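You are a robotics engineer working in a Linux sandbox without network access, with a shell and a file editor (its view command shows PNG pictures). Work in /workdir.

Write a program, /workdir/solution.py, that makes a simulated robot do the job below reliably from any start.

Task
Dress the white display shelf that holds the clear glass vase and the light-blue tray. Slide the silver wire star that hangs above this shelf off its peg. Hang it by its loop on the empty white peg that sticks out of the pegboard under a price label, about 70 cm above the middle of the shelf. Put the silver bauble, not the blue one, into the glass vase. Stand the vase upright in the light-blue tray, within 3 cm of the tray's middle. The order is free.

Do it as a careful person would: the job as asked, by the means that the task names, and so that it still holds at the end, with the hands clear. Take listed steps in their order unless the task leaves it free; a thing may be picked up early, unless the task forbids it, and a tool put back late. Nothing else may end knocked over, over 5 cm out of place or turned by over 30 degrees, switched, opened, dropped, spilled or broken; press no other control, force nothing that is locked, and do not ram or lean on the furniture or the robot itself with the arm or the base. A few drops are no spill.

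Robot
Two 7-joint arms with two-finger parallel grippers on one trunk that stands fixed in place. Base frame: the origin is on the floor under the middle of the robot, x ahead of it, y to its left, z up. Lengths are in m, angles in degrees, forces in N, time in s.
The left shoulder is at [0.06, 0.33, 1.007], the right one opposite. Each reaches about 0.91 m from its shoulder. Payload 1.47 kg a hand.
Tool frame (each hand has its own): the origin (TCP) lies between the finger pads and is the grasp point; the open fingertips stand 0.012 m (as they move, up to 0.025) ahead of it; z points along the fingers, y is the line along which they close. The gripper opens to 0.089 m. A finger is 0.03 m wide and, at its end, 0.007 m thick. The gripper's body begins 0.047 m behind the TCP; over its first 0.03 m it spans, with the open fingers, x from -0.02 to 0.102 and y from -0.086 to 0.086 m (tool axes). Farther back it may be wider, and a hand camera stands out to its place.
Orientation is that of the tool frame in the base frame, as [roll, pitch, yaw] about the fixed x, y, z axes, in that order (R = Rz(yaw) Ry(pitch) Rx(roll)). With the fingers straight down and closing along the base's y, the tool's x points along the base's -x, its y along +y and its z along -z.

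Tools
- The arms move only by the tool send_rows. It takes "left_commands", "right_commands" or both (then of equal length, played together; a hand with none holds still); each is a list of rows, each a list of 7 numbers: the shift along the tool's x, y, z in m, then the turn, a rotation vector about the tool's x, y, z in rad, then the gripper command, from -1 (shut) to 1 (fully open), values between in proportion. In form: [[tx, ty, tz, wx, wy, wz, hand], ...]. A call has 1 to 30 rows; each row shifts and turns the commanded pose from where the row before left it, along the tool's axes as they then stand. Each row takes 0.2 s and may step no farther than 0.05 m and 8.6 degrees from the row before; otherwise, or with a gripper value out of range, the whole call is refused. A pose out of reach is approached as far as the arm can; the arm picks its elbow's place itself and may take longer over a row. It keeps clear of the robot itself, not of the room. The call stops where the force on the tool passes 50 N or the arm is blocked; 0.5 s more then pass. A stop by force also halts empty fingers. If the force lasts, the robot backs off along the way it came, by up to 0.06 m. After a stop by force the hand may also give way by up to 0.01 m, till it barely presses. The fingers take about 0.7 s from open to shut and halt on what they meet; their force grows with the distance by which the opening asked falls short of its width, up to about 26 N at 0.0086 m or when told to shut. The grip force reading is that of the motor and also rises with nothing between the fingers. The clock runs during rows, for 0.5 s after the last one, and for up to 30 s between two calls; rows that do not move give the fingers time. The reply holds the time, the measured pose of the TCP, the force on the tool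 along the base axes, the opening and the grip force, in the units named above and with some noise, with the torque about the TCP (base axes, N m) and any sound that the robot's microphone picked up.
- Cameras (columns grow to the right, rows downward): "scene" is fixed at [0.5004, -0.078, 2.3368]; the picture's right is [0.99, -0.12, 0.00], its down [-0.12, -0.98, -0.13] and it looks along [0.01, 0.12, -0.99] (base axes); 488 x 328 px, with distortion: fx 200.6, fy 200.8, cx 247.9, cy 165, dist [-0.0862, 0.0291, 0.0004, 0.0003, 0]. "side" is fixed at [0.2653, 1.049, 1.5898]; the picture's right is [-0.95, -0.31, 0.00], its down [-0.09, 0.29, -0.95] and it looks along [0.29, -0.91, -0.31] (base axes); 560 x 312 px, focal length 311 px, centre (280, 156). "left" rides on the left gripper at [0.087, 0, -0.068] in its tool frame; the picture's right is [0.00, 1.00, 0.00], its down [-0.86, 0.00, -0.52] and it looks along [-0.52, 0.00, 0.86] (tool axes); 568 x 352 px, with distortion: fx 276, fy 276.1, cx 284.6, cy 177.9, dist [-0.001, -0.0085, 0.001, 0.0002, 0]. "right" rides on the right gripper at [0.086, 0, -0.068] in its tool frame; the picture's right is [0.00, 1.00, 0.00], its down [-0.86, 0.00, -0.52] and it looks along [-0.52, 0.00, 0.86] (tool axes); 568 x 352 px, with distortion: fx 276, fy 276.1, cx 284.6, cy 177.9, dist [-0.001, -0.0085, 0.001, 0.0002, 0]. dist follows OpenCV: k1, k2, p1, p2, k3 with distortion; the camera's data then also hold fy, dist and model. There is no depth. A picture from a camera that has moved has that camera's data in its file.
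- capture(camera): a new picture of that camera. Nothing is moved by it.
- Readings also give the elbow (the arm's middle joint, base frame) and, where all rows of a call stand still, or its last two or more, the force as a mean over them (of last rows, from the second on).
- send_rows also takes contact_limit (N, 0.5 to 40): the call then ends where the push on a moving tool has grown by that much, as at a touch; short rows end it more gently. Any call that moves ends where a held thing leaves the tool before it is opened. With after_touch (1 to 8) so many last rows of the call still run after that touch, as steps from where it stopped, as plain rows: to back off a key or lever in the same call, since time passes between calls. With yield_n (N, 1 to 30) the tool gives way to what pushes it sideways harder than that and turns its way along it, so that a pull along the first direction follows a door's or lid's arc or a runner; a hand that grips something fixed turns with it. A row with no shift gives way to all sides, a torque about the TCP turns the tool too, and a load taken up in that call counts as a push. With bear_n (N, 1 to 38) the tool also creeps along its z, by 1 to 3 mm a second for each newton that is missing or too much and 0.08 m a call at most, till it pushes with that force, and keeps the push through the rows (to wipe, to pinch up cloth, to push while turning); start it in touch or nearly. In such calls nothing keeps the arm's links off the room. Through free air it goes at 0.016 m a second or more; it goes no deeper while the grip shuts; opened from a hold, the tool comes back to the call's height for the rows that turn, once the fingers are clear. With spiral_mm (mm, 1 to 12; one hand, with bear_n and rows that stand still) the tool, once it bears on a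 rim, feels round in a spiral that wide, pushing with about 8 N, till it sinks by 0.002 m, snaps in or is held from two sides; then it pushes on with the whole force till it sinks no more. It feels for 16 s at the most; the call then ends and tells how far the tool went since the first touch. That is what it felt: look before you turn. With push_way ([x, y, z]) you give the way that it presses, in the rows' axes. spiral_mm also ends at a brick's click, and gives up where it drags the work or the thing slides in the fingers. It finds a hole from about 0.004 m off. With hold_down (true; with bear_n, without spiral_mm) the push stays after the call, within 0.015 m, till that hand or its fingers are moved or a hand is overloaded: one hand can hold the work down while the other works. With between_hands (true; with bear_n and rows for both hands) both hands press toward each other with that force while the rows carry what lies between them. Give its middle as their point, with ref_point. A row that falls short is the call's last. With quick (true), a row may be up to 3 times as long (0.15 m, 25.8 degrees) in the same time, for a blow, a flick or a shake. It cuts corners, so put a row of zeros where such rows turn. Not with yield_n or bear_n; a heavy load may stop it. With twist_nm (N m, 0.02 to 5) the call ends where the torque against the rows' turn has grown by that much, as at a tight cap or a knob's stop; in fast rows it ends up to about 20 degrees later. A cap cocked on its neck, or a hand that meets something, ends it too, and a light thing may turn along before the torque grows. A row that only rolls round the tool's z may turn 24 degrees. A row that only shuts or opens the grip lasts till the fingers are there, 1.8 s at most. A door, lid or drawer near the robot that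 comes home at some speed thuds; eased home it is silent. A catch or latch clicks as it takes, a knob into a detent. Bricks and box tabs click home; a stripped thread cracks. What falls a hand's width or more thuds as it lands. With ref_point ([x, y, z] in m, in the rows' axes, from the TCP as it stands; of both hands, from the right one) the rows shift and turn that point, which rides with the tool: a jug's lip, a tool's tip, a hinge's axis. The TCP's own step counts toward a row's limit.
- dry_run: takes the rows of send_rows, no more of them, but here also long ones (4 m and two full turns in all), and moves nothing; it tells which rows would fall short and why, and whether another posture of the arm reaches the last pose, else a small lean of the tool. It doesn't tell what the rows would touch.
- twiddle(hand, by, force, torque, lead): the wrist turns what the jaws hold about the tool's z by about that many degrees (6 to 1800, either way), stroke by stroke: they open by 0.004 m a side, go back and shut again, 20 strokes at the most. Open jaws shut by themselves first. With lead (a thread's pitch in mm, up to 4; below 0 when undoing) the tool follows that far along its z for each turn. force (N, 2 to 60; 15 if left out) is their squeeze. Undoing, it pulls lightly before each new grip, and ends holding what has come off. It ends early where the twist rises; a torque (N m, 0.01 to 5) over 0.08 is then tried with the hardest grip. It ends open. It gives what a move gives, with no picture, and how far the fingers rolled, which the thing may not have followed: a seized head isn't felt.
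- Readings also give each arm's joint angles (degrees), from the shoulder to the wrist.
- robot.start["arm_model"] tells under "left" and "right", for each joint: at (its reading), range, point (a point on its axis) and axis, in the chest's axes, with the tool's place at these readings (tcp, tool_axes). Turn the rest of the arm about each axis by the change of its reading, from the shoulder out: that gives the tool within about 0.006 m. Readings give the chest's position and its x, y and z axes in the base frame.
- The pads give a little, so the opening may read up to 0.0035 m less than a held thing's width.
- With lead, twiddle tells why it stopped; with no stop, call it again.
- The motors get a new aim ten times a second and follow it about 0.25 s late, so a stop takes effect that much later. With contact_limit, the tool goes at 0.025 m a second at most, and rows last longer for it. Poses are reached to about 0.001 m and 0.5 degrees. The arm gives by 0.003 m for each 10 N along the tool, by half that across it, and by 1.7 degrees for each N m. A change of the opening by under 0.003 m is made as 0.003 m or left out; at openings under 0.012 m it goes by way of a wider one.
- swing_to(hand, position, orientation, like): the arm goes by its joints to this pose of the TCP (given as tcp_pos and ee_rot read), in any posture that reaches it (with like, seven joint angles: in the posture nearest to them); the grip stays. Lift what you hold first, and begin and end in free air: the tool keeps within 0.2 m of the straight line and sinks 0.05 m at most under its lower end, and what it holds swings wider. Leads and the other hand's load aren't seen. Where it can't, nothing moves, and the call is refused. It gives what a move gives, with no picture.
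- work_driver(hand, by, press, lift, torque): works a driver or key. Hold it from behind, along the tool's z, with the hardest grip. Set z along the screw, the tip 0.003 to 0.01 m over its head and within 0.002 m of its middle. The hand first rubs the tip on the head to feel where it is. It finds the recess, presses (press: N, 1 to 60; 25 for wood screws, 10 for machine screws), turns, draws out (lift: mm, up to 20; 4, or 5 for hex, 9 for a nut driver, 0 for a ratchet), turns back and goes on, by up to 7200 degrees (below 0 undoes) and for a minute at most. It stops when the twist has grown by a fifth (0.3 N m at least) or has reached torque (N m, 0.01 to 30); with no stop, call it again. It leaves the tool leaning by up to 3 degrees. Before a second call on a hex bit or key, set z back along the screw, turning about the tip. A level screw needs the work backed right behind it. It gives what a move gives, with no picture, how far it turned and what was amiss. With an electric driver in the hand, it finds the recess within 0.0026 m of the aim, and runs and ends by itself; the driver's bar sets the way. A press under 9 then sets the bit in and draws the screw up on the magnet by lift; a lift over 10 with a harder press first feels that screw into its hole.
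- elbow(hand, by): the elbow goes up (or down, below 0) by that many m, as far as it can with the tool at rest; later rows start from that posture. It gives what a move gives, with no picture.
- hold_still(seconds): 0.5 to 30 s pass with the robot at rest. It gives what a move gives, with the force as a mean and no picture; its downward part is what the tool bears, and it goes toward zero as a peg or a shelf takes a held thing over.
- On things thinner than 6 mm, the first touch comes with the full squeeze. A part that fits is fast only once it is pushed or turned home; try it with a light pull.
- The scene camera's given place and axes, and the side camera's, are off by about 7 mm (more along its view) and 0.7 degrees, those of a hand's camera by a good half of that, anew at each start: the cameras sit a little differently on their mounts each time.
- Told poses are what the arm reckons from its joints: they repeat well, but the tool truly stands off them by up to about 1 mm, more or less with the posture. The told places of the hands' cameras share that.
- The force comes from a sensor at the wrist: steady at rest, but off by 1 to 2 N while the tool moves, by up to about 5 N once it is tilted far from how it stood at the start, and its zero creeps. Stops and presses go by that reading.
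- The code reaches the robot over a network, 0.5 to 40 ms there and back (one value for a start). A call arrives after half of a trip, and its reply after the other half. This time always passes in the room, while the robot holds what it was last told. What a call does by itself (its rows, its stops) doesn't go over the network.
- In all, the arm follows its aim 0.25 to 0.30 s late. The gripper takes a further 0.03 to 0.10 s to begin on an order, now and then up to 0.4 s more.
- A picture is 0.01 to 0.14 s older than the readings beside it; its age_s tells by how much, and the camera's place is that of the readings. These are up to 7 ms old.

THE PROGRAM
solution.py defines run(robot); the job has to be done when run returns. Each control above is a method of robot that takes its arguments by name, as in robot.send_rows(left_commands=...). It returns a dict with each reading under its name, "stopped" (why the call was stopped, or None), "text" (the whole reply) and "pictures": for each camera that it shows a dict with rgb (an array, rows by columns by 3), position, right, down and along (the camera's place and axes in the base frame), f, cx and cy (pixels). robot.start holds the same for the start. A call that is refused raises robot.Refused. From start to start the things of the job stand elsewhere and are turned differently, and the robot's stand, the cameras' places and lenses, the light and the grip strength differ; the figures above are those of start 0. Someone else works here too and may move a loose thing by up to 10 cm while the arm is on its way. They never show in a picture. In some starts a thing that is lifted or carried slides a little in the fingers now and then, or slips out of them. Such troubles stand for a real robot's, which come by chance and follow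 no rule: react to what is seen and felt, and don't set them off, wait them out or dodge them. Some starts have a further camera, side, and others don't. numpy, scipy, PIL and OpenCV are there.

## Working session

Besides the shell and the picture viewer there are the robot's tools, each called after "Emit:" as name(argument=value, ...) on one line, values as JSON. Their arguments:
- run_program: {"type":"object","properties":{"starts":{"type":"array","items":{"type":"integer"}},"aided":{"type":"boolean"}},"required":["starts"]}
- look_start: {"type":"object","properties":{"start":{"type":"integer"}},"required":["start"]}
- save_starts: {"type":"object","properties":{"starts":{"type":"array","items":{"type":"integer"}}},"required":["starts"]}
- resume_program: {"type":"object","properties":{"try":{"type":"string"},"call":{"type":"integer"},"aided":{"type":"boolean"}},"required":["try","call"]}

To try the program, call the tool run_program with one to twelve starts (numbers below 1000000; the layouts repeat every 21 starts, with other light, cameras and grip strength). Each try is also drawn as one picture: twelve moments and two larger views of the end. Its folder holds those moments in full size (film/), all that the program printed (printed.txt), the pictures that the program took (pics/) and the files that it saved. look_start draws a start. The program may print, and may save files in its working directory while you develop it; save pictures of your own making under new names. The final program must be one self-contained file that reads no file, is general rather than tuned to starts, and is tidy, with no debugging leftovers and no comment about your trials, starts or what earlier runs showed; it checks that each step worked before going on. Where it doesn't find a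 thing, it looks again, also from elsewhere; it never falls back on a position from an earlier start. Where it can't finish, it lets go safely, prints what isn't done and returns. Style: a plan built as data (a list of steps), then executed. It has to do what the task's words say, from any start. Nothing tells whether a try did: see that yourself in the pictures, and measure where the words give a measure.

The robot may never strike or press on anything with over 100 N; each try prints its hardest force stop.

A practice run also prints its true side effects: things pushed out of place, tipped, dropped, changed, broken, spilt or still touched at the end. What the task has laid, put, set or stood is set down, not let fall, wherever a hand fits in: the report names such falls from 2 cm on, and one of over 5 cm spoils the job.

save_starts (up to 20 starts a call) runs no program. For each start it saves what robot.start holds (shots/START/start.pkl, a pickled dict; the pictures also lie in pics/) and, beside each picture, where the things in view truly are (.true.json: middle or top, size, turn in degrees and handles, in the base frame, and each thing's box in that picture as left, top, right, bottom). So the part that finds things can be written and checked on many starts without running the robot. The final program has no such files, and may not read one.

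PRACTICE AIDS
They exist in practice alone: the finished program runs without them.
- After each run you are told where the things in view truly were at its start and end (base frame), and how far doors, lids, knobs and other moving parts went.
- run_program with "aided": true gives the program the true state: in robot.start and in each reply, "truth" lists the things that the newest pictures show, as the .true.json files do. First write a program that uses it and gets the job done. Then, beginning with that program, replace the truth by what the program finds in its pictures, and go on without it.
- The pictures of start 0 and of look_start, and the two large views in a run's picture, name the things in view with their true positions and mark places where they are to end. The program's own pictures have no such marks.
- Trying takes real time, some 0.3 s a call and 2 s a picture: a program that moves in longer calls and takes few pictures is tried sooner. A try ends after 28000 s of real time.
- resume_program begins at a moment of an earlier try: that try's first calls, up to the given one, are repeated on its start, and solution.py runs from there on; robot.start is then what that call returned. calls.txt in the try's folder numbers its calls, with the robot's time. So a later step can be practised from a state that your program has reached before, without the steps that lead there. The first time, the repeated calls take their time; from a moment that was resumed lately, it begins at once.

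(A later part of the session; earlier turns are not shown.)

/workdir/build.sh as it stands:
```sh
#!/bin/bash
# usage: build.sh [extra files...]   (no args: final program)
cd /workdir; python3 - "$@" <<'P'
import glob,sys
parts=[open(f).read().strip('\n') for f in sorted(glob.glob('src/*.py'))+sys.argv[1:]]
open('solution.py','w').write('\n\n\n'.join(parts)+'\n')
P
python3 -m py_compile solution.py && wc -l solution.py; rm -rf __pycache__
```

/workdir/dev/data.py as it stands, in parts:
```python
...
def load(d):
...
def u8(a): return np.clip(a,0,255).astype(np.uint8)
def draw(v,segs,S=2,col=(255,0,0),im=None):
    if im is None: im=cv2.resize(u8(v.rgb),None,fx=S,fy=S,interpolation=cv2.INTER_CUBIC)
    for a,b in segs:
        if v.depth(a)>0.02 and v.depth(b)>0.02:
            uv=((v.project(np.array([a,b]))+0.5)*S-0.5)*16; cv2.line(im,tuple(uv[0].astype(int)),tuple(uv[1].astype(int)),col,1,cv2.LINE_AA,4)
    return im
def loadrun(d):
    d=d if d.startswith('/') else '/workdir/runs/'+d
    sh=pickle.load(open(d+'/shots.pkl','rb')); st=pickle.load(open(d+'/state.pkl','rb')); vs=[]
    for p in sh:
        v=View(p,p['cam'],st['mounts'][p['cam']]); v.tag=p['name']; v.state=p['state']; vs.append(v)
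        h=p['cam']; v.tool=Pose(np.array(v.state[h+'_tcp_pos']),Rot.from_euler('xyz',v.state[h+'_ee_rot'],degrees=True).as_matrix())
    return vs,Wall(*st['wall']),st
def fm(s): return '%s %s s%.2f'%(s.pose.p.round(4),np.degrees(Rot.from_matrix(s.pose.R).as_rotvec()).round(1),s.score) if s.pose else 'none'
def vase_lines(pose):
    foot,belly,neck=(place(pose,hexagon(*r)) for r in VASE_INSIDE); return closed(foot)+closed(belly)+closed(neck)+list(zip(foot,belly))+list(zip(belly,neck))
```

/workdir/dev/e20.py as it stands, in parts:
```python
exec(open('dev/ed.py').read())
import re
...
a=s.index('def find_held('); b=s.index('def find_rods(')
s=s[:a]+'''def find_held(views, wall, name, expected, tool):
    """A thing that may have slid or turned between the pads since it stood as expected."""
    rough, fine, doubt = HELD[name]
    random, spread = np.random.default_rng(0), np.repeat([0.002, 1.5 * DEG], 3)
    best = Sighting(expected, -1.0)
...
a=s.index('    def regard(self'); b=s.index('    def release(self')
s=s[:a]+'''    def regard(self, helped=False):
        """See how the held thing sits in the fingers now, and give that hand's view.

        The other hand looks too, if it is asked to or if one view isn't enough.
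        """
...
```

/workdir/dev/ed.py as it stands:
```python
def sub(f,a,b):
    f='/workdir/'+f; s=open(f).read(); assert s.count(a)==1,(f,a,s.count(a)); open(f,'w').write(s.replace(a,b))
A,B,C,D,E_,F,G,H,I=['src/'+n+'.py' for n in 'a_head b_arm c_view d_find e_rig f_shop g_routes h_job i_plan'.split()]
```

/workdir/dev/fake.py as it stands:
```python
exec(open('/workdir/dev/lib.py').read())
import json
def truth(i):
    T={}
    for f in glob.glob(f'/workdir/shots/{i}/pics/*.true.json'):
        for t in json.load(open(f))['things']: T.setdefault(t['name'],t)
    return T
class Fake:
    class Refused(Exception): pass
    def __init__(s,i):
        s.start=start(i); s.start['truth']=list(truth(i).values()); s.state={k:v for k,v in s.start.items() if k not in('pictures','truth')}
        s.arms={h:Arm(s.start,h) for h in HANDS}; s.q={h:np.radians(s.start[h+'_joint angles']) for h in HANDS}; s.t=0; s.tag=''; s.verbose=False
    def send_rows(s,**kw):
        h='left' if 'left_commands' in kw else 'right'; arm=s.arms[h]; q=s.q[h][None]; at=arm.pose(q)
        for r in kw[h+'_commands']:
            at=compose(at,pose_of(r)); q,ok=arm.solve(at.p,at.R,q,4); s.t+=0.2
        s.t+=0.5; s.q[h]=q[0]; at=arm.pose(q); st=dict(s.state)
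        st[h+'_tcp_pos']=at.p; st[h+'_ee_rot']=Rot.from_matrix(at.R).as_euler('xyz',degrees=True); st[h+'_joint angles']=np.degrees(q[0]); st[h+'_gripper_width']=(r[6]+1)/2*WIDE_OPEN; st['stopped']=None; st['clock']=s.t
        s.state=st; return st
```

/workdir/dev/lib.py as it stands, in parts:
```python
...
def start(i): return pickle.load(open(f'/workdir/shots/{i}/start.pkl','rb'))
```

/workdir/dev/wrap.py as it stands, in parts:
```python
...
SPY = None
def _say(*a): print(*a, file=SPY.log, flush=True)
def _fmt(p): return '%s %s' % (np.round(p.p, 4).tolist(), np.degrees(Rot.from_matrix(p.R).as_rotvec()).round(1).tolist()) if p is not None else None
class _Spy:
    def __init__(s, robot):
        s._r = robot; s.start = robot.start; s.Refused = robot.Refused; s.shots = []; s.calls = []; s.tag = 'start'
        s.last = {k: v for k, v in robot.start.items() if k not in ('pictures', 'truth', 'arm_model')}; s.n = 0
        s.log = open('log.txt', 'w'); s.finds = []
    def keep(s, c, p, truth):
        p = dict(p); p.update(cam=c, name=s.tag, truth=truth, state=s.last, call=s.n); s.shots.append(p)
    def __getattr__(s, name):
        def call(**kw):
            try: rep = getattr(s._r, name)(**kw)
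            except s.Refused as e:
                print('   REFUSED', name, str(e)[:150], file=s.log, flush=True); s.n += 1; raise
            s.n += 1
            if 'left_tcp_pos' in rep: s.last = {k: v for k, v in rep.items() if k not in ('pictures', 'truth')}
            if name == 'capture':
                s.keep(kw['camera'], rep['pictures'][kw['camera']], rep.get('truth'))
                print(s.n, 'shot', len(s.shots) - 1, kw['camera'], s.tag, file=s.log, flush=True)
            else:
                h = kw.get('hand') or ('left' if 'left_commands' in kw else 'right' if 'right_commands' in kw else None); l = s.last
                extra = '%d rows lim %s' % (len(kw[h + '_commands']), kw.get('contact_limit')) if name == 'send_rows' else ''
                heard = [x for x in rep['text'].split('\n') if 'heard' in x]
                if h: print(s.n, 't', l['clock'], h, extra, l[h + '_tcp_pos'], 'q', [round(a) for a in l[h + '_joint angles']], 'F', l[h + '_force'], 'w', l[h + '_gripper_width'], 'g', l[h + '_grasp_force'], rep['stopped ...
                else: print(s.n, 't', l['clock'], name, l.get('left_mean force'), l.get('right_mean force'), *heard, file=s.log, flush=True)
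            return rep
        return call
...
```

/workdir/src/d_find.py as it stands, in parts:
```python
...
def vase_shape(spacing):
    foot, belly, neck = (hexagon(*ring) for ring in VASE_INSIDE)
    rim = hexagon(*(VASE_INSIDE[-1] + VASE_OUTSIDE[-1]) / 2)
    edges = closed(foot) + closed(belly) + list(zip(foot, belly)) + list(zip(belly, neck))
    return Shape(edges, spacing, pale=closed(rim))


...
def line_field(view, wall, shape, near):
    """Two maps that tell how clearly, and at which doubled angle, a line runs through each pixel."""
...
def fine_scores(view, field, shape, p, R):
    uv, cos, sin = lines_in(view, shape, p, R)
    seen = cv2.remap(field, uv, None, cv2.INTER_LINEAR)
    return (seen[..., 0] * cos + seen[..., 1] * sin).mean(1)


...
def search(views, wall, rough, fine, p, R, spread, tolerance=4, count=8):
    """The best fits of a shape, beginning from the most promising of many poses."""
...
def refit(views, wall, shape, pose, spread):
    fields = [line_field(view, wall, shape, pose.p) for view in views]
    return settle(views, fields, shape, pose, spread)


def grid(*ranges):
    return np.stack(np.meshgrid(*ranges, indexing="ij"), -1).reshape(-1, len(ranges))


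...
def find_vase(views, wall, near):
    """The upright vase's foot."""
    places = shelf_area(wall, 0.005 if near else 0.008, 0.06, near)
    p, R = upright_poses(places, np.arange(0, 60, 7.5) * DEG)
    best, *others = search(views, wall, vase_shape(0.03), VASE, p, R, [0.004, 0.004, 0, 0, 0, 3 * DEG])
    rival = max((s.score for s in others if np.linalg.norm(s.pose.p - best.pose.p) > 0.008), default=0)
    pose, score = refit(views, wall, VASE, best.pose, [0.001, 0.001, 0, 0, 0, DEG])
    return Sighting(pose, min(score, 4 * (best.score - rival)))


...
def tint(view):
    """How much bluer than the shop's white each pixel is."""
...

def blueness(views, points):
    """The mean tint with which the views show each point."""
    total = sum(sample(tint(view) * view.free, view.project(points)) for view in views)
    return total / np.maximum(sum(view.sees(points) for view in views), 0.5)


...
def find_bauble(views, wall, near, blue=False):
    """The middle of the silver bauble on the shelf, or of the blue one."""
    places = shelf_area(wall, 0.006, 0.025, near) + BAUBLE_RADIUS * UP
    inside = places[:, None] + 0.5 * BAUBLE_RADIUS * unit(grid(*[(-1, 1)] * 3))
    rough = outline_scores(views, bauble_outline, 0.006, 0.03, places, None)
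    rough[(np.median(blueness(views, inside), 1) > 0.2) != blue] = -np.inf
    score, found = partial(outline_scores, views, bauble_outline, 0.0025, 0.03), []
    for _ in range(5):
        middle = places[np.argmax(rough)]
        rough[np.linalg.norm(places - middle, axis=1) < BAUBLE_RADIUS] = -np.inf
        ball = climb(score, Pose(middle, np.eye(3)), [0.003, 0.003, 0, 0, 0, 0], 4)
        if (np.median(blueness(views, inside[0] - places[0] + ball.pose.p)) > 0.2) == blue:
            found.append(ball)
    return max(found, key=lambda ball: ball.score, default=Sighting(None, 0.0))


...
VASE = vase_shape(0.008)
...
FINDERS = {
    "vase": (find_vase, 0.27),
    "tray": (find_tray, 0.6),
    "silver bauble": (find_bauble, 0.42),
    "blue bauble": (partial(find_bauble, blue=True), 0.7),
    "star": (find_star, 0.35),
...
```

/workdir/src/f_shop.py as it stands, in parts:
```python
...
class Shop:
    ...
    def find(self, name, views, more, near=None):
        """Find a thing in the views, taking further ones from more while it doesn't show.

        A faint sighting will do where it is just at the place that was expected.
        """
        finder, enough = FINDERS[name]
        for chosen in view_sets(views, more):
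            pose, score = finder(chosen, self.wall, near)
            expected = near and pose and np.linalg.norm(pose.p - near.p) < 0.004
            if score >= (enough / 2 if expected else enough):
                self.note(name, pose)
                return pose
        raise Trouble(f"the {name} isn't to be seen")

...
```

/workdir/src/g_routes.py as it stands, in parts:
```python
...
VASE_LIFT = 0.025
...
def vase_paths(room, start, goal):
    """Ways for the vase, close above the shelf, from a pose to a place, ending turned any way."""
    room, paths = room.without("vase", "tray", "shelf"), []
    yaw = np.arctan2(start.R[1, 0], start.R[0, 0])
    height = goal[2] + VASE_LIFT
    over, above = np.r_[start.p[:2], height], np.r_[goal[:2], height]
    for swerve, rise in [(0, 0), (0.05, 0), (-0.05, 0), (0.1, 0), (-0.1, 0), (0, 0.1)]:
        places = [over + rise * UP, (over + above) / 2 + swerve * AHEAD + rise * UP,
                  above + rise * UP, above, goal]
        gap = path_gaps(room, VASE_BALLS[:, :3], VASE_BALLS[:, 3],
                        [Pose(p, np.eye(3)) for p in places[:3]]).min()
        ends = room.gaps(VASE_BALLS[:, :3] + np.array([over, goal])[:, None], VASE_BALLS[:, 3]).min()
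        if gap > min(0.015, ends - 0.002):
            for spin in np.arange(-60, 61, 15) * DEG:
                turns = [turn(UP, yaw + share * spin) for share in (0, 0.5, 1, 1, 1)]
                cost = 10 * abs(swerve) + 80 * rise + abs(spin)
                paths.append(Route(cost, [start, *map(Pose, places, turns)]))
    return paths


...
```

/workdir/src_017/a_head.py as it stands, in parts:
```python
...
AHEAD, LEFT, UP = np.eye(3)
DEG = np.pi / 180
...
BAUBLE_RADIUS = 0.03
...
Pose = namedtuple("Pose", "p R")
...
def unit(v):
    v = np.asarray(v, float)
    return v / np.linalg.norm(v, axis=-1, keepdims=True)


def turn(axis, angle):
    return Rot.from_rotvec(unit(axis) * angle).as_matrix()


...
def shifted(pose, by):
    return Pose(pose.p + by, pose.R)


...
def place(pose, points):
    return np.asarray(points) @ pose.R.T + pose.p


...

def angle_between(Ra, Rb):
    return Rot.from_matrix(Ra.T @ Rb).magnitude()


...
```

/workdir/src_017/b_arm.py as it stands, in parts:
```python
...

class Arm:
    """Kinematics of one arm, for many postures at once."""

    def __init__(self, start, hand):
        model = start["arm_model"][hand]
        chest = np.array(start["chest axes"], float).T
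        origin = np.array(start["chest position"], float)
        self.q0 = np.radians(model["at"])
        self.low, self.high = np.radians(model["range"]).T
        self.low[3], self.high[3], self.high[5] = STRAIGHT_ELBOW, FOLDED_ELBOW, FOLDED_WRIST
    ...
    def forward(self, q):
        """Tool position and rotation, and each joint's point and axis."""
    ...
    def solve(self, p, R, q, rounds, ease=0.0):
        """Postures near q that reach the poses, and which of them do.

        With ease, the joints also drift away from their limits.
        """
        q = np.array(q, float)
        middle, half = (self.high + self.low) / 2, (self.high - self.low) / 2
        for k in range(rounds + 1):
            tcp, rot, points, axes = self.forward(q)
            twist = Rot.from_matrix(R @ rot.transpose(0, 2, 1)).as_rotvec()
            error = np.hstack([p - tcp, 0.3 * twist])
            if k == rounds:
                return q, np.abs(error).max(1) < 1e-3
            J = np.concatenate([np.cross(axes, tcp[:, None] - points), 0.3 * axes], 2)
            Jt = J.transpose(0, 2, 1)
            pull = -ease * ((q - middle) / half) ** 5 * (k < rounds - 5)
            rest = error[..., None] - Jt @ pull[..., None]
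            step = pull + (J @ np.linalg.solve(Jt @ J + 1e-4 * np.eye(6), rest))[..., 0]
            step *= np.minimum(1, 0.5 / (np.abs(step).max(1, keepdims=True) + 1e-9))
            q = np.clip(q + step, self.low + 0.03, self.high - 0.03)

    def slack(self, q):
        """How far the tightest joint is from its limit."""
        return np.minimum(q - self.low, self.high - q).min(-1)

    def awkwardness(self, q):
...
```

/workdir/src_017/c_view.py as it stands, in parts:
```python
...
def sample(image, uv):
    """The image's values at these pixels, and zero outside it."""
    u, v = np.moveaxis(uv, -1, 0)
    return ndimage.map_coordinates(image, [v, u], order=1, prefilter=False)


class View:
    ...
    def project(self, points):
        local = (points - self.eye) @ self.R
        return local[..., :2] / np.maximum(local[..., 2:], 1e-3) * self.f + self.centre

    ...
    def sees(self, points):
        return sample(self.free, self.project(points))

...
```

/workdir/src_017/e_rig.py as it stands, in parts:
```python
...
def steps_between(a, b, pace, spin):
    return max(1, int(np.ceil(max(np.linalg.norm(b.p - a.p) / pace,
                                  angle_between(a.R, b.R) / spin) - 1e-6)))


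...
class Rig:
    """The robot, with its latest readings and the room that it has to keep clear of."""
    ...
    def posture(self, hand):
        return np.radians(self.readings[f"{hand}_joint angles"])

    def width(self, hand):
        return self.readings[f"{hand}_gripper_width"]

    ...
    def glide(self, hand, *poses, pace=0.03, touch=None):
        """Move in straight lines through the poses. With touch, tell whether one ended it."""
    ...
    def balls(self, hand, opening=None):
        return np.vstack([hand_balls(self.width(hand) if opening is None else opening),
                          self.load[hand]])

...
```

```bash
cd /workdir && cat > dev/x_hold.py <<'E'
def sig(arm,q):
    tcp,rot,points,axes=arm.forward(q)
    J=np.concatenate([np.cross(axes,tcp[:,None]-points),0.3*axes],2)
    return np.linalg.svd(J,compute_uv=False)[:,-1]
def run(robot):
    for k in range(24):
        r=robot.hold_still(seconds=0.5)
        print(r['clock'],r['right_tcp_pos'],r['right_force'],r['right_joint angles'])
E
./build.sh dev/x_hold.py
```

```text
1798 solution.py
```

Emit:
resume_program(try="018_start65", call=56)

```text
start 65: the program ran to its end; ended at 178 s after 24 calls; force stops 0; side effects: none; picture: runs/021_start65/film.png
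truly, at the start (base frame, m): wire star middle [0.596, 0.484, 1.275], turned -90.0 degrees; picture peg top [0.69, 0.089, 1.458], turned -90.0 degrees; round bauble middle [0.751, 0.205, 0.797], turned -16.0 degrees; vase top [0.705, -0.325, 0.772], turned 46.0 degrees; faceted glass vase middle [0.705, -0.325, 0.904], turned 46.0 degrees; weighing tray floor top [0.654, -0.109, 0.762], turned 92.0 degrees; small glitter penguin middle [0.624, -0.563, 1.138], turned -60.0 degrees
truly, at the end (base frame, m): wire star middle [0.596, 0.484, 1.275], turned -90.0 degrees; picture peg top [0.69, 0.089, 1.458], turned -90.0 degrees; round bauble middle [0.171, -0.12, 0.071], turned 97.0 degrees; vase top [0.705, -0.325, 0.772], turned 46.0 degrees; faceted glass vase middle [0.705, -0.325, 0.904], turned 46.0 degrees; weighing tray floor top [0.654, -0.109, 0.762], turned 92.0 degrees; weighing tray middle [0.654, -0.109, 0.766], turned 92.0 degrees; small glitter penguin middle [0.622, -0.563, 1.138], turned -57.0 degrees
154.3 [0.7002, -0.3222, 1.1168] [0.2, 2.5, 0.9] [7.3, 1.8, -8.1, 123.1, -8.7, -6.9, 8.1]
155.3 [0.6978, -0.3266, 1.1154] [-0.9, -2.6, -0.3] [5.6, 1.4, -6.1, 123.6, -5.1, -6.9, 5.2]
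156.4 [0.7024, -0.3298, 1.1187] [2.4, -1.2, -0.4] [8.0, 2.0, -9.9, 122.5, -10.8, -6.7, 9.8]
157.4 [0.6918, -0.3089, 1.1119] [-2.7, 7.0, -1.4] [3.3, 0.8, -1.1, 125.0, 1.0, -7.6, 0.0]
158.4 [0.6875, -0.4146, 1.1138] [-8.3, -28.6, -0.1] [1.8, 0.7, -8.7, 124.6, 2.1, -7.1, -1.0]
159.2 [0.707, -0.2673, 1.1267] [5.5, -6.9, 6.0] [17.9, 3.2, -15.6, 119.5, -19.7, -5.2, 18.6]
160.2 [0.7, -0.2055, 1.1206] [-1.8, 30.0, 0.5] [20.0, 3.8, -13.1, 119.9, -22.6, -6.7, 20.8]
161.2 [0.7094, -0.2498, 1.1272] [1.0, 9.2, 2.1] [20.7, 3.8, -17.8, 118.7, -24.0, -5.7, 22.6]
162.3 [0.7095, -0.3161, 1.1301] [5.2, -29.7, 8.4] [15.0, 2.5, -16.4, 119.7, -17.9, -4.9, 16.9]
163.3 [0.698, -0.3128, 1.1191] [-5.0, -29.0, 2.8] [9.9, 1.3, -9.5, 123.0, -8.9, -6.4, 8.8]
164.4 [0.6883, -0.2524, 1.1078] [-6.1, 9.5, -6.1] [10.0, 1.4, -4.1, 124.9, -7.6, -8.0, 7.0]
165.4 [0.6916, -0.2045, 1.1103] [-4.6, 30.9, -7.3] [16.5, 3.1, -8.4, 122.4, -16.7, -7.6, 15.1]
166.4 [0.7032, -0.2227, 1.1219] [1.1, 28.0, -1.6] [20.2, 3.7, -14.9, 119.7, -23.1, -6.6, 21.3]
167.5 [0.7122, -0.2922, 1.1304] [8.6, -20.0, 6.2] [18.5, 3.3, -18.8, 118.7, -22.8, -5.0, 21.3]
168.5 [0.7015, -0.3185, 1.1229] [-2.4, -29.9, 6.2] [10.7, 1.6, -11.0, 122.1, -10.3, -6.0, 10.1]
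169.5 [0.6893, -0.2636, 1.1093] [-3.2, 0.2, -2.3] [9.4, 1.2, -4.4, 124.8, -7.2, -7.7, 6.5]
170.6 [0.6893, -0.2059, 1.1083] [-7.2, 29.4, -8.2] [15.8, 2.8, -7.5, 123.1, -15.4, -7.8, 14.1]
171.6 [0.7003, -0.2101, 1.1185] [-0.5, 27.4, -2.1] [20.0, 3.8, -13.5, 120.1, -22.8, -6.9, 20.9]
172.7 [0.7121, -0.2797, 1.1301] [8.0, -7.9, 5.5] [19.4, 3.5, -18.8, 118.5, -23.8, -5.1, 22.3]
173.7 [0.7057, -0.3228, 1.128] [-2.7, -28.9, 9.6] [13.1, 1.9, -14.4, 120.8, -14.4, -5.3, 13.9]
174.7 [0.6945, -0.2496, 1.1126] [-5.5, 5.7, -3.1] [9.5, 2.1, -3.6, 123.4, -8.1, -7.5, 7.8]
175.8 [0.7, -0.2564, 1.1196] [-0.6, 2.2, 1.3] [12.5, 2.4, -8.1, 122.0, -12.3, -6.7, 11.4]
176.8 [0.7008, -0.2654, 1.1191] [0.1, -0.5, 0.2] [11.0, 2.4, -6.9, 122.0, -10.3, -6.6, 9.5]
177.8 [0.7008, -0.2647, 1.1187] [-0.6, -0.2, 0.2] [10.9, 2.4, -6.8, 122.0, -10.2, -6.6, 9.4]
```

```bash
cd /workdir && cat > dev/x_sing2.py <<'E'
def sig(arm,q):
    tcp,rot,points,axes=arm.forward(q)
    J=np.concatenate([np.cross(axes,tcp[:,None]-points),0.3*axes],2)
    return np.linalg.svd(J,compute_uv=False)[:,-1]
import pickle
def run(robot):
    st=dict(robot.start)
    if 'arm_model' not in st:
        s0=pickle.load(open('/workdir/shots/0/start.pkl','rb')); robot.start['arm_model']=s0['arm_model']
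    rig=Rig(robot); h='right'; arm=rig.arms[h]; rig.asked[h]=0.0
    rig.glide(h,shifted(rig.pose(h),np.array([-0.15,-0.2,0.2])),shifted(rig.pose(h),np.array([-0.4,-0.6,0.35])))
    Q=[[-75,-30,0,123,0,40,0],[-75,0,0,123,0,35,0],[-75,0,0,123,0,22,0],[-75,0,0,123,0,14,0],[-75,-30,0,123,0,-7,0],[-75,-20,0,123,0,-7,0],
       [-75,-47,0,137,-50,-9,-84],[-75,-47,0,137,-90,10,-84],[-75,0,0,123,0,7,0],[-75,-47,0,137,-65,-9,-84],[-75,-14,0,123,0,-7,0],[-75,-47,0,137,-90,3,-84],[-75,-47,0,137,-75,-9,-84],[-75,-9,0,123,0,-7,0],[-75,-47,0,137,-83,-9,-84],[-75,-4,0,123,0,-7,0],[-75,-47,0,137,-90,-9,-84],[-75,1,0,123,0,-7,0]]
    for q in Q:
        pose=arm.pose(np.radians(q))
        try: rig.readings=robot.swing_to(hand=h,position=pose.p.tolist(),orientation=Rot.from_matrix(pose.R).as_euler('xyz',degrees=True).tolist(),like=q)
        except robot.Refused as e: print(q,'refused',str(e)[:80]); continue
        try:
            rig.glide(h,shifted(pose,0.02*pose.R[:,1]),pose,pace=0.02)
        except Trouble as e: print('   ',e)
        P=[];Fo=[]
        for k in range(10):
            rig.readings=robot.hold_still(seconds=0.5+0.07*k); P.append(rig.pose(h).p); Fo.append(rig.readings[h+'_force'])
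            if np.ptp(Fo,axis=0).max()>12: break
        P=np.array(P);Fo=np.array(Fo);k=len(P)//2
        print('s%.3f'%sig(arm,rig.posture(h))[0],np.degrees(rig.posture(h)).round().astype(int).tolist(),'mm early %.1f late %.1f'%(np.ptp(P[:k],axis=0).max()*1000,np.ptp(P[k:],axis=0).max()*1000),'F %.1f %.1f'%(np.ptp(Fo[:k],axis=0).max(),np.ptp(Fo[k:],axis=0).max()),len(P),rig.width(h))
E
./build.sh dev/x_sing2.py
```

```text
1816 solution.py
```

Emit:
resume_program(try="018_start65", call=48)

```text
start 65: the program ran to its end; ended at 330 s after 148 calls; force stops 0; side effects: bauble is still touched; picture: runs/022_start65/film.png
truly, at the start (base frame, m): wire star middle [0.596, 0.484, 1.275], turned -90.0 degrees; picture peg top [0.69, 0.089, 1.458], turned -90.0 degrees; round bauble middle [0.751, 0.205, 0.797], turned -16.0 degrees; vase top [0.705, -0.325, 0.772], turned 46.0 degrees; faceted glass vase middle [0.705, -0.325, 0.904], turned 46.0 degrees; weighing tray floor top [0.654, -0.109, 0.762], turned 92.0 degrees; small glitter penguin middle [0.624, -0.563, 1.138], turned -60.0 degrees
truly, at the end (base frame, m): wire star middle [0.596, 0.484, 1.275], turned -90.0 degrees; picture peg top [0.69, 0.089, 1.458], turned -90.0 degrees; round bauble middle [0.334, -0.891, 1.123], turned -112.0 degrees; vase top [0.705, -0.325, 0.772], turned 46.0 degrees; faceted glass vase middle [0.705, -0.325, 0.904], turned 46.0 degrees; weighing tray floor top [0.654, -0.109, 0.762], turned 92.0 degrees; small glitter penguin middle [0.639, -0.89, 1.138], turned -87.0 degrees; long joy peace love pillow middle [0.519, -0.987, 0.851]; small glitter penguin middle [0.691, -0.714, 1.138], turned -80.0 degrees; tall glitter penguin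 middle [0.708, -1.088, 1.195], turned -78.0 degrees; long joy peace love pillow middle [0.696, -0.928, 0.869]; metal believe tub middle [0.566, -1.291, 1.116], turned -90.0 degrees; small glitter penguin middle [0.624, -0.563, 1.138], turned -60.0 degrees
s0.128 [-74, -30, -1, 123, 0, 41, 0] mm early 0.0 late 0.0 F 0.3 0.2 10 0.0596
s0.103 [-71, 0, -4, 123, 0, 35, 0] mm early 0.1 late 0.1 F 0.3 0.2 10 0.0596
s0.071 [-70, 0, -5, 123, 0, 22, 0] mm early 0.0 late 0.0 F 0.3 0.2 10 0.0596
s0.052 [-70, 0, -5, 123, 0, 14, 0] mm early 0.1 late 0.1 F 0.2 0.3 10 0.0596
s0.062 [-75, -30, 0, 123, -1, -7, 1] mm early 0.0 late 0.0 F 0.4 0.2 10 0.0596
s0.043 [-75, -20, 0, 123, -1, -7, 1] mm early 0.2 late 0.0 F 0.3 0.3 10 0.0596
s0.055 [-75, -47, 0, 137, -50, -8, -84] mm early 0.1 late 0.1 F 0.2 0.3 10 0.0592
[-75, -47, 0, 137, -90, 10, -84] refused it found no way there; nothing moved
s0.036 [-72, 0, -3, 123, -1, 7, 1] mm early 0.1 late 0.1 F 0.2 0.2 10 0.0592
s0.030 [-76, -47, 0, 136, -69, -10, -80] mm early 0.0 late 0.0 F 0.2 0.3 10 0.0592
s0.031 [-77, -14, 2, 123, 0, -7, 0] mm early 0.1 late 0.0 F 0.2 0.2 10 0.0592
[-75, -47, 0, 137, -90, 3, -84] refused it found no way there; nothing moved
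[-75, -47, 0, 137, -75, -9, -84] refused it found no way there; nothing moved
s0.020 [-72, -9, -2, 123, 2, -7, -2] mm early 0.5 late 0.0 F 0.8 0.4 10 0.0592
[-75, -47, 0, 137, -83, -9, -84] refused it found no way there; nothing moved
s0.010 [-73, -4, -3, 123, 2, -7, -2] mm early 4.1 late 23.4 F 3.2 17.2 4 0.0592
[-75, -47, 0, 137, -90, -9, -84] refused it found no way there; nothing moved
    the right arm was stopped: stopped in row 2 (right hand): the arm was blocked; the commanded pose is now the measured one
s0.005 [-59, 2, -3, 124, -8, -9, 5] mm early 0.0 late 0.0 F 0.0 0.0 2 0.0576
```

```bash
cd /workdir && ./build.sh dev/wrap.py && grep -n -B3 -A3 "^90 " runs/018_start55/log.txt | cut -c1-200; python3 - <<'E'
exec(open('/workdir/dev/data.py').read())
vs,wall,st=loadrun('018_start65')
true=Pose(np.array([0.705,-0.3255,0.76]),turn(UP,45.6*DEG)); ims=[]
for i in (20,21,23,15):
    v=vs[i]; f=line_field(v,wall,VASE,true.p)
    print(i,fine_scores(v,f,VASE,true.p[None],true.R[None]),v.sees(place(true,VASE.points)).mean(),fm(refit([v],wall,VASE,true,[0.002,0.002,0,0,0,DEG])),(v.eye-true.p).round(2))
    im=draw(v,vase_lines(true),S=1); ims.append(np.hstack([u8(v.rgb),im]))
cv2.imwrite('v/a.png',np.vstack(ims)[...,::-1])
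E
```

```text
1870 solution.py
173-   find held [26] [0.5949, 0.4344, 1.234] [0.2, -0.0, -0.0] s0.53 2.2s
174-      slip star [-0.2, -0.5, -0.2] [0.0, 0.1, 0.2] s0.53
175-== ease_star
176:90 t 252.2 left 17 rows lim 3 [0.4448, 0.4348, 1.3045] q [29, -56, -17, 136, 103, -19, 61] F [4.6, 1.8, -7.2] w 0.0036 g 24.6 
177-== regard
178-91 shot 27 left regard
179-   find held [27] [0.4495, 0.4355, 1.2525] [0.2, 0.1, -0.2] s0.50 1.5s
20 [0.0954] 1.0 [ 0.7002 -0.3212  0.76  ] [-0.   0.  46.6] s0.26 [-0.22  0.17  0.39]
21 [0.1987] 1.0 [ 0.7077 -0.3261  0.76  ] [ 0.  -0.  44.6] s0.30 [-0.2   0.18  0.36]
23 [0.059] 0.8486647 [ 0.7096 -0.3262  0.76  ] [ 0.  0. 47.] s0.44 [-0.15  0.07  0.33]
15 [0.2816] 0.9109792 [ 0.7049 -0.3255  0.76  ] [-0.  -0.  45.6] s0.31 [-0.17  0.01  0.51]
```

View /workdir/v/a.png

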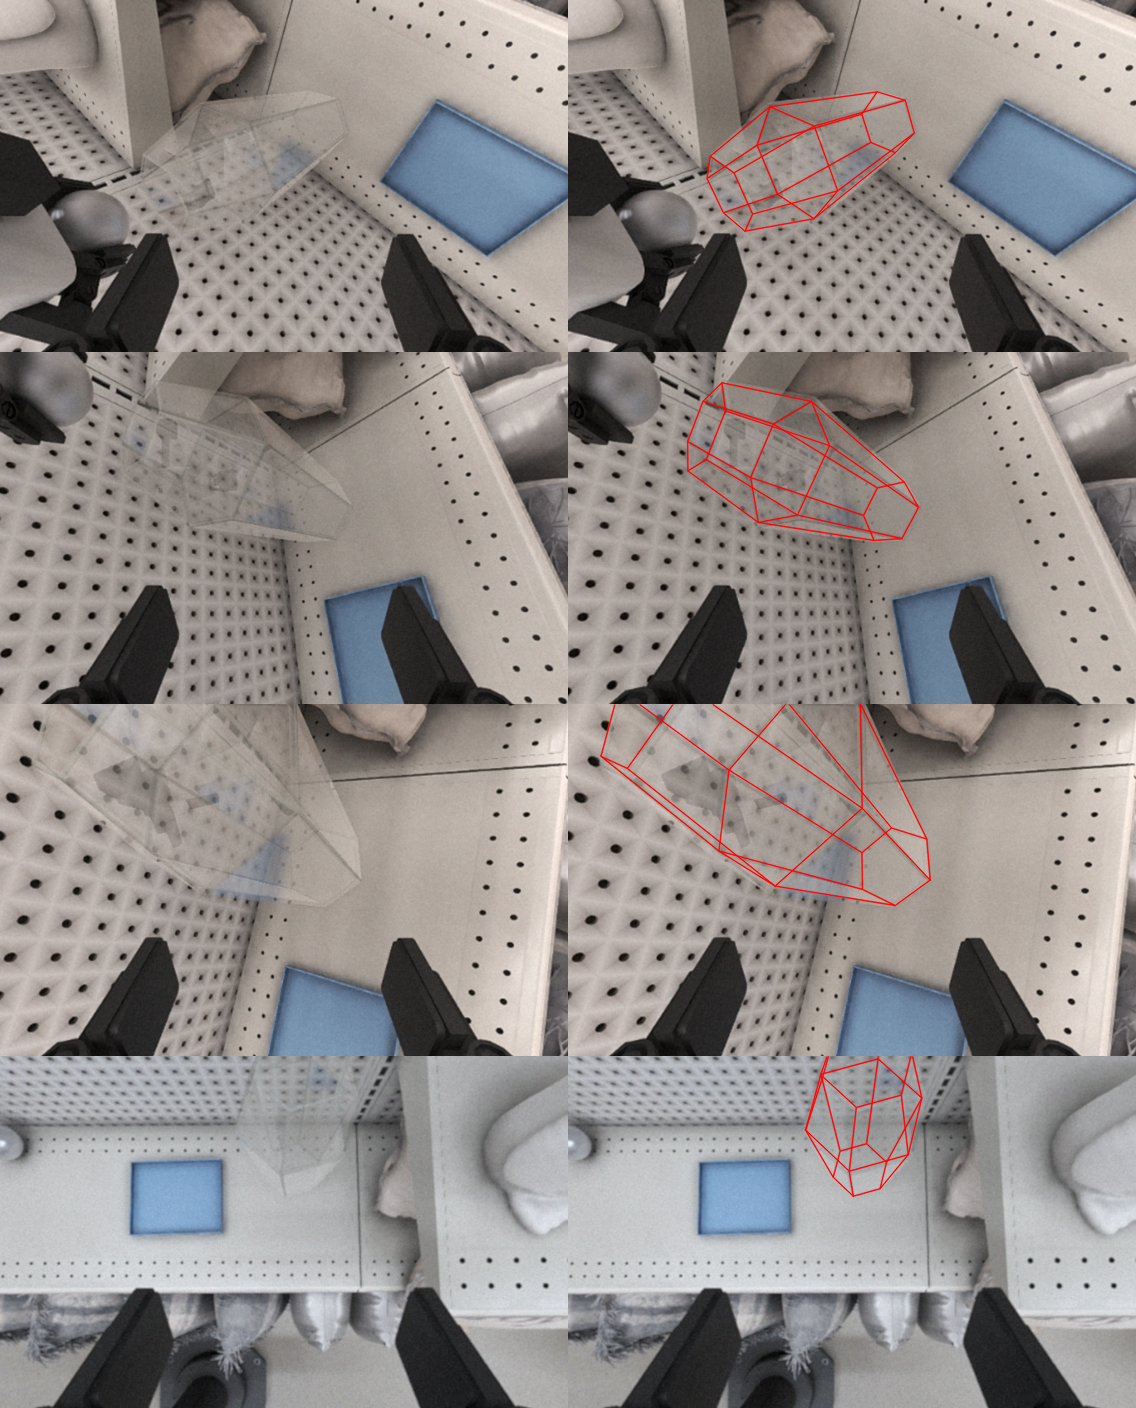

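```bash
cd /workdir && cat > dev/e21.py <<'E'
exec(open('dev/ed.py').read())
sub(B,'''class Arm:
''','''def jacobian(tcp, points, axes):
    """For each joint, how it shifts the tool and how it turns a lever of 0.3 m on it."""
    return np.concatenate([np.cross(axes, tcp[:, None] - points), 0.3 * axes], 2)


class Arm:
''')
sub(B,'''            J = np.concatenate([np.cross(axes, tcp[:, None] - points), 0.3 * axes], 2)
''','''            J = jacobian(tcp, points, axes)
''')
sub(B,'''        """How far the tightest joint is from its limit."""
        return np.minimum(q - self.low, self.high - q).min(-1)
''','''        """How far postures are from a joint's limit or from a singular posture, as an angle.

        Near a singular posture, an arm that holds something begins to swing by itself.
        """
        tcp, _, points, axes = self.forward(q)
        weakest = np.linalg.svd(jacobian(tcp, points, axes), compute_uv=False)[:, -1]
        return np.minimum(np.minimum(q - self.low, self.high - q).min(-1), 4.5 * weakest)
''')
sub(D,'''    best, *others = search(views, wall, vase_shape(0.03), VASE, p, R, [0.004, 0.004, 0, 0, 0, 3 * DEG])
''','''    found = search(views, wall, vase_shape(0.03), VASE, p, R, [0.004, 0.004, 0, 0, 0, 3 * DEG])
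    if near:
        unmoved = Pose(np.r_[near.p[:2], wall.shelf], turn(UP, yaw_of(near)))
        found.append(refit(views, wall, VASE, unmoved, [0.002, 0.002, 0, 0, 0, DEG]))
    best, *others = sorted(found, key=lambda sighting: -sighting.score)
''')
sub(A,'''def angle_between(''','''def yaw_of(pose):
    return np.arctan2(pose.R[1, 0], pose.R[0, 0])


def angle_between(''')
sub(G,'''    yaw = np.arctan2(start.R[1, 0], start.R[0, 0])
    height = goal[2] + VASE_LIFT
''','''    yaw, height = yaw_of(start), goal[2] + VASE_LIFT
''')
sub(F,'np.linalg.norm(pose.p - near.p) < 0.004','np.linalg.norm(pose.p - near.p) < 0.007')
sub(D,'''def blueness(views, points):
    """The mean tint with which the views show each point."""
    total = sum(sample(tint(view) * view.free, view.project(points)) for view in views)
    return total / np.maximum(sum(view.sees(points) for view in views), 0.5)
''','''def has_colour(views, middles, blue):
    """Whether enough of a bauble at each of these places is in sight, and is blue or not as asked."""
    points = middles[:, None] + 0.5 * BAUBLE_RADIUS * unit(grid(*[(-1, 1)] * 3))
    total = sum(sample(tint(view) * view.free, view.project(points)).sum(1) for view in views)
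    seen = sum(view.sees(points).sum(1) for view in views)
    return (seen >= 4) & ((total > 0.2 * seen) == blue)
''')
sub(D,'''    inside = places[:, None] + 0.5 * BAUBLE_RADIUS * unit(grid(*[(-1, 1)] * 3))
''','')
sub(D,'''    rough[(np.median(blueness(views, inside), 1) > 0.2) != blue] = -np.inf
''','''    rough[~has_colour(views, places, blue)] = -np.inf
''')
sub(D,'''        if (np.median(blueness(views, inside[0] - places[0] + ball.pose.p)) > 0.2) == blue:
''','''        if has_colour(views, ball.pose.p[None], blue)[0]:
''')
s=open('dev/wrap.py').read()
s=s.replace("""[round(a) for a in l[h + '_joint angles']], 'F'""","""[round(a) for a in l[h + '_joint angles']], 'F'""").replace("""l[h + '_grasp_force'], rep['stopped']""","""l[h + '_grasp_force'], 'sv%.3f' % _sv(h, np.radians(l[h + '_joint angles'])), rep['stopped']""")
s=s.replace("class _Spy:","""def _sv(h, q):
    tcp, _, points, axes = Arm(SPY.start, h).forward(q); return np.linalg.svd(jacobian(tcp, points, axes), compute_uv=False)[0, -1]
_travel = Rig.travel
def _tr(self, choice):
    h = choice.hand; arm = self.arms[h]; q = self.posture(h)[None]; at = self.pose(h); low = 1
    for pose in choice.way:
        n = steps_between(at, pose, 0.03, 8 * DEG); tw = Rot.from_matrix(at.R.T @ pose.R).as_rotvec()
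        for k in range(1, n + 1):
            q, _ = arm.solve(at.p + (pose.p - at.p) * k / n, at.R @ Rot.from_rotvec(tw * k / n).as_matrix(), q, 3); low = min(low, _sv(h, q))
        at = pose
    try: _travel(self, choice)
    finally: _say('      predicted', np.degrees(q[0]).round().astype(int).tolist(), 'sv%.3f low%.3f real%.3f' % (_sv(h, q), low, _sv(h, self.posture(h))), 'elbow %.0f mm' % (1000 * np.linalg.norm(arm.forward(q)[2][0, 3] - arm.forward(self.posture(h))[2][0, 3])))
Rig.travel = _tr
class _Spy:""")
open('dev/wrap.py','w').write(s)
E
python3 dev/e21.py && ./build.sh dev/wrap.py && cat > dev/w10.py <<'E'
# bauble colour and vase confirmation, on every near view of the logged runs
exec(open('/workdir/dev/data.py').read())
B=pickle.load(open('/workdir/dev/balls.pkl','rb'))
k,n=int(sys.argv[1]),int(sys.argv[2])
for d in sorted(glob.glob('runs/01[78]_start*'))[k::n]:
    vs,wall,st=loadrun(d[5:]); i=int(d.split('start')[1])%21; o=[]
    for f in st['finds']:
        if f[0] in('silver bauble','blue bauble'):
            true=Pose(np.r_[B[i][f[0]=='blue bauble'][:2],0.79],np.eye(3)); V=[vs[j] for j in f[1]]
            s=FINDERS[f[0]][0](V,wall,true if len(V)==1 else None)
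            pts=true.p+0.5*BAUBLE_RADIUS*unit(grid(*[(-1,1)]*3)); t=sum(sample(tint(v)*v.free,v.project(pts)).sum() for v in V)/max(1e-3,sum(v.sees(pts).sum() for v in V))
            o.append('%s%.0f/%.2f/t%.2f'%(f[0][0],1000*np.linalg.norm(s.pose.p-true.p) if s.pose else -1,s.score,t))
    print(d[5:],*o,flush=True)
E
nproc; for k in 0 1 2 3; do python3 dev/w10.py $k 4 > /tmp/w10_$k.txt 2>&1 & done; wait; sort /tmp/w10_*.txt; python3 dev/f2.py "range(21)" 2>&1 | cut -c1-200
```

```text
1901 solution.py
2
017_start38 s2/0.59/t0.06 b2/0.98/t0.31 s2/0.67/t0.04
017_start39 s2/0.62/t0.05 b3/1.00/t0.32 s2/0.67/t0.05
017_start40 s2/0.65/t0.06 b2/0.99/t0.32 s2/0.76/t0.05
017_start41 s2/0.70/t0.06 b1/0.97/t0.32 s3/0.85/t0.05
017_start42 s0/0.74/t0.07 b2/0.98/t0.32 s4/0.80/t0.04
017_start45 s2/0.67/t0.06 b2/1.00/t0.33 s1/0.64/t0.06 b2/1.00/t0.33 s2/0.69/t0.05
017_start46 s1/0.73/t0.06 b1/0.98/t0.32 s2/0.70/t0.08 b3/0.98/t0.31
017_start48 s1/0.70/t0.06 b2/0.99/t0.31 s2/0.95/t0.11
017_start49 s1/0.64/t0.06 b1/1.00/t0.34 s2/0.87/t0.06
017_start51 s1/0.69/t0.06 b2/0.97/t0.34 s3/0.85/t0.06
017_start52 s1/0.65/t0.05 b2/0.98/t0.31 s2/0.69/t0.04
017_start53 s3/0.69/t0.06 b3/0.97/t0.32 s4/0.69/t0.04
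018_start54 s2/0.62/t0.05 b2/0.98/t0.31 s2/0.85/t0.07
018_start55 s2/0.69/t0.05 b2/0.98/t0.35 s3/0.83/t0.05
018_start56 s1/0.77/t0.06 b1/0.99/t0.30 s1/0.88/t0.06
018_start57 s3/0.62/t0.06 b3/0.99/t0.31 s3/0.70/t0.04
018_start58 s3/0.70/t0.05 b4/0.99/t0.32 s2/0.89/t0.06
018_start59 s2/0.64/t0.05 b2/0.99/t0.31 s3/0.67/t0.04
018_start60 s3/0.60/t0.05 b2/1.00/t0.33 s23/0.37/t0.04 s3/0.58/t0.05
018_start61 s1/0.66/t0.06 b3/0.99/t0.33 s2/0.78/t0.05
018_start62 s1/0.58/t0.05 b1/0.98/t0.31 s1/0.70/t0.06
018_start63 s1/0.74/t0.06 b2/0.99/t0.31 s3/0.83/t0.05
018_start64 s1/0.56/t0.06 b2/0.98/t0.33 s2/0.85/t0.04 b1/0.99/t0.32
018_start65 s2/0.58/t0.05 b1/0.98/t0.31 s2/0.74/t0.04 s3/0.77/t0.06 s2/0.71/t0.05 s29/0.63/t0.03 b1/0.98/t0.32 s27/0.81/t0.06
0 vase p0.0 r c1.8 z[ 0.1  0.3 -0.9] 2s | before r 1.0+0.5 1s | after l 6.5+1.1 4s | star e1.3 l c5.7 z[1. 0. 0.] 3s cam -1
1 vase p0.0 r c1.5 z[ 0.3 -0.  -0.9] 1s | before r 1.0+1.0 1s | after l 2.8+2.0 r 2.0+0.3 3s | star e0.6 l c4.6 z[1. 0. 0.] 4s cam -1
2 vase p0.0 r c3.0 z[ 0.3  0.1 -0.9] 1s | before r 6.2+1.2 2s | after l 3.3+1.8 r 5.1+0.8 3s | star e0.4 l c6.6 z[1. 0. 0.] 6s cam -1
3 vase p0.0 r c0.6 z[ 0.3 -0.1 -0.9] 2s | before l 4.9+2.6 3s | after l 4.4+1.1 3s | star e1.3 l c5.3 z[1. 0. 0.] 3s cam -1
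4 vase p0.0 r c2.2 z[ 0.3  0.1 -0.9] 1s | before l 3.0+3.0 r 1.9+1.0 3s | after 1s | star e1.7 l c8.4 z[1. 0. 0.] 5s cam -1
5 vase p0.0 r c2.1 z[ 0.2  0.2 -0.9] 1s | before l 3.2+3.1 r 2.2+1.6 3s | after l 4.8+2.3 r 2.9+0.6 3s | star e1.7 l c7.3 z[1. 0. 0.] 3s cam -1
6 vase p0.0 r c0.8 z[-0.   0.3 -0.9] 2s | before l 3.5+2.5 r 2.3+0.5 3s | after 1s | star e2.4 l c8.4 z[1. 0. 0.] 5s cam -1
7 vase p0.0 r c1.6 z[ 0.2  0.2 -0.9] 2s | before l 3.2+2.3 r 2.6+0.5 3s | after 3s | star e1.1 l c8.5 z[1. 0. 0.] 5s cam -1
8 vase p0.0 r c1.0 z[-0.3  0.1 -0.9] 2s | before l 3.2+2.9 r 2.1+0.7 3s | after l 3.1+2.1 r 4.0+0.7 3s | star e0.4 l c6.3 z[1. 0. 0.] 5s cam -1
9 vase p0.0 r c0.7 z[-0.   0.3 -0.9] 2s | before l 2.6+2.7 r 0.9+0.4 3s | after l 2.6+1.1 r 1.5+0.5 3s | star e2.0 l c5.8 z[1. 0. 0.] 3s cam -1
10 vase p0.0 r c1.4 z[ 0.2 -0.2 -0.9] 2s | before r 0.9+0.4 1s | after l 1.9+2.4 r 1.0+0.5 2s | star e0.4 l c4.6 z[1. 0. 0.] 3s cam -1
11 vase p0.0 r c0.7 z[ 0.2  0.3 -0.9] 2s | before r 1.0+0.6 2s | after l 3.5+1.2 r 2.8+0.4 4s | star e2.2 l c5.8 z[1. 0. 0.] 3s cam -1
12 vase p0.0 r c4.6 z[ 0.3 -0.2 -0.9] 2s | before r 2.3+1.0 2s | after l 2.0+2.0 r 2.7+0.4 3s | star e0.4 l c4.7 z[1. 0. 0.] 3s cam -1
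13 vase p0.0 l c5.1 z[ 0.2 -0.3 -0.9] 7s | before l 2.7+1.3 r 2.8+2.0 4s | after l 4.0+2.2 3s | star e1.9 l c6.7 z[1. 0. 0.] 3s cam -1
14 vase p0.0 r c3.3 z[ 0.3  0.2 -0.9] 1s | before r 3.3+1.7 2s | after l 3.6+1.6 r 2.5+1.4 3s | star e1.5 l c7.9 z[1. 0. 0.] 5s cam -1
15 vase p0.0 r c1.3 z[ 0.3 -0.  -0.9] 2s | before r 1.0+0.5 1s | after l 1.8+2.1 r 1.2+0.5 3s | star e0.4 l c4.2 z[1. 0. 0.] 4s cam -1
16 vase p0.0 r c7.6 z[ 0.4  0.2 -0.9] 2s | before r 2.1+0.9 1s | after l 2.4+1.5 r 2.8+1.0 3s | star e2.3 l c7.0 z[1. 0. 0.] 4s cam -1
17 vase p0.0 r c1.9 z[ 0.1  0.3 -0.9] 1s | before r 2.0+1.4 1s | after l 1.3+1.5 r 2.0+1.9 3s | star e0.4 l c4.5 z[1. 0. 0.] 4s cam -1
18 vase p0.0 r c3.0 z[ 0.3  0.2 -0.9] 2s | before 3s | after 3s | star e0.8 l c6.0 z[1. 0. 0.] 4s cam -1
19 vase p0.0 r c0.6 z[ 0.2  0.2 -0.9] 2s | before r 1.1+0.6 1s | after l 1.9+1.4 r 1.8+0.6 3s | star e2.1 l c5.9 z[1. 0. 0.] 4s cam -1
20 vase p0.0 r c1.7 z[ 0.2  0.3 -0.9] 2s | before l 3.1+2.8 r 3.8+0.5 4s | after l 3.8+2.5 3s | star e2.2 l c8.1 z[1. 0. 0.] 6s cam -1
```

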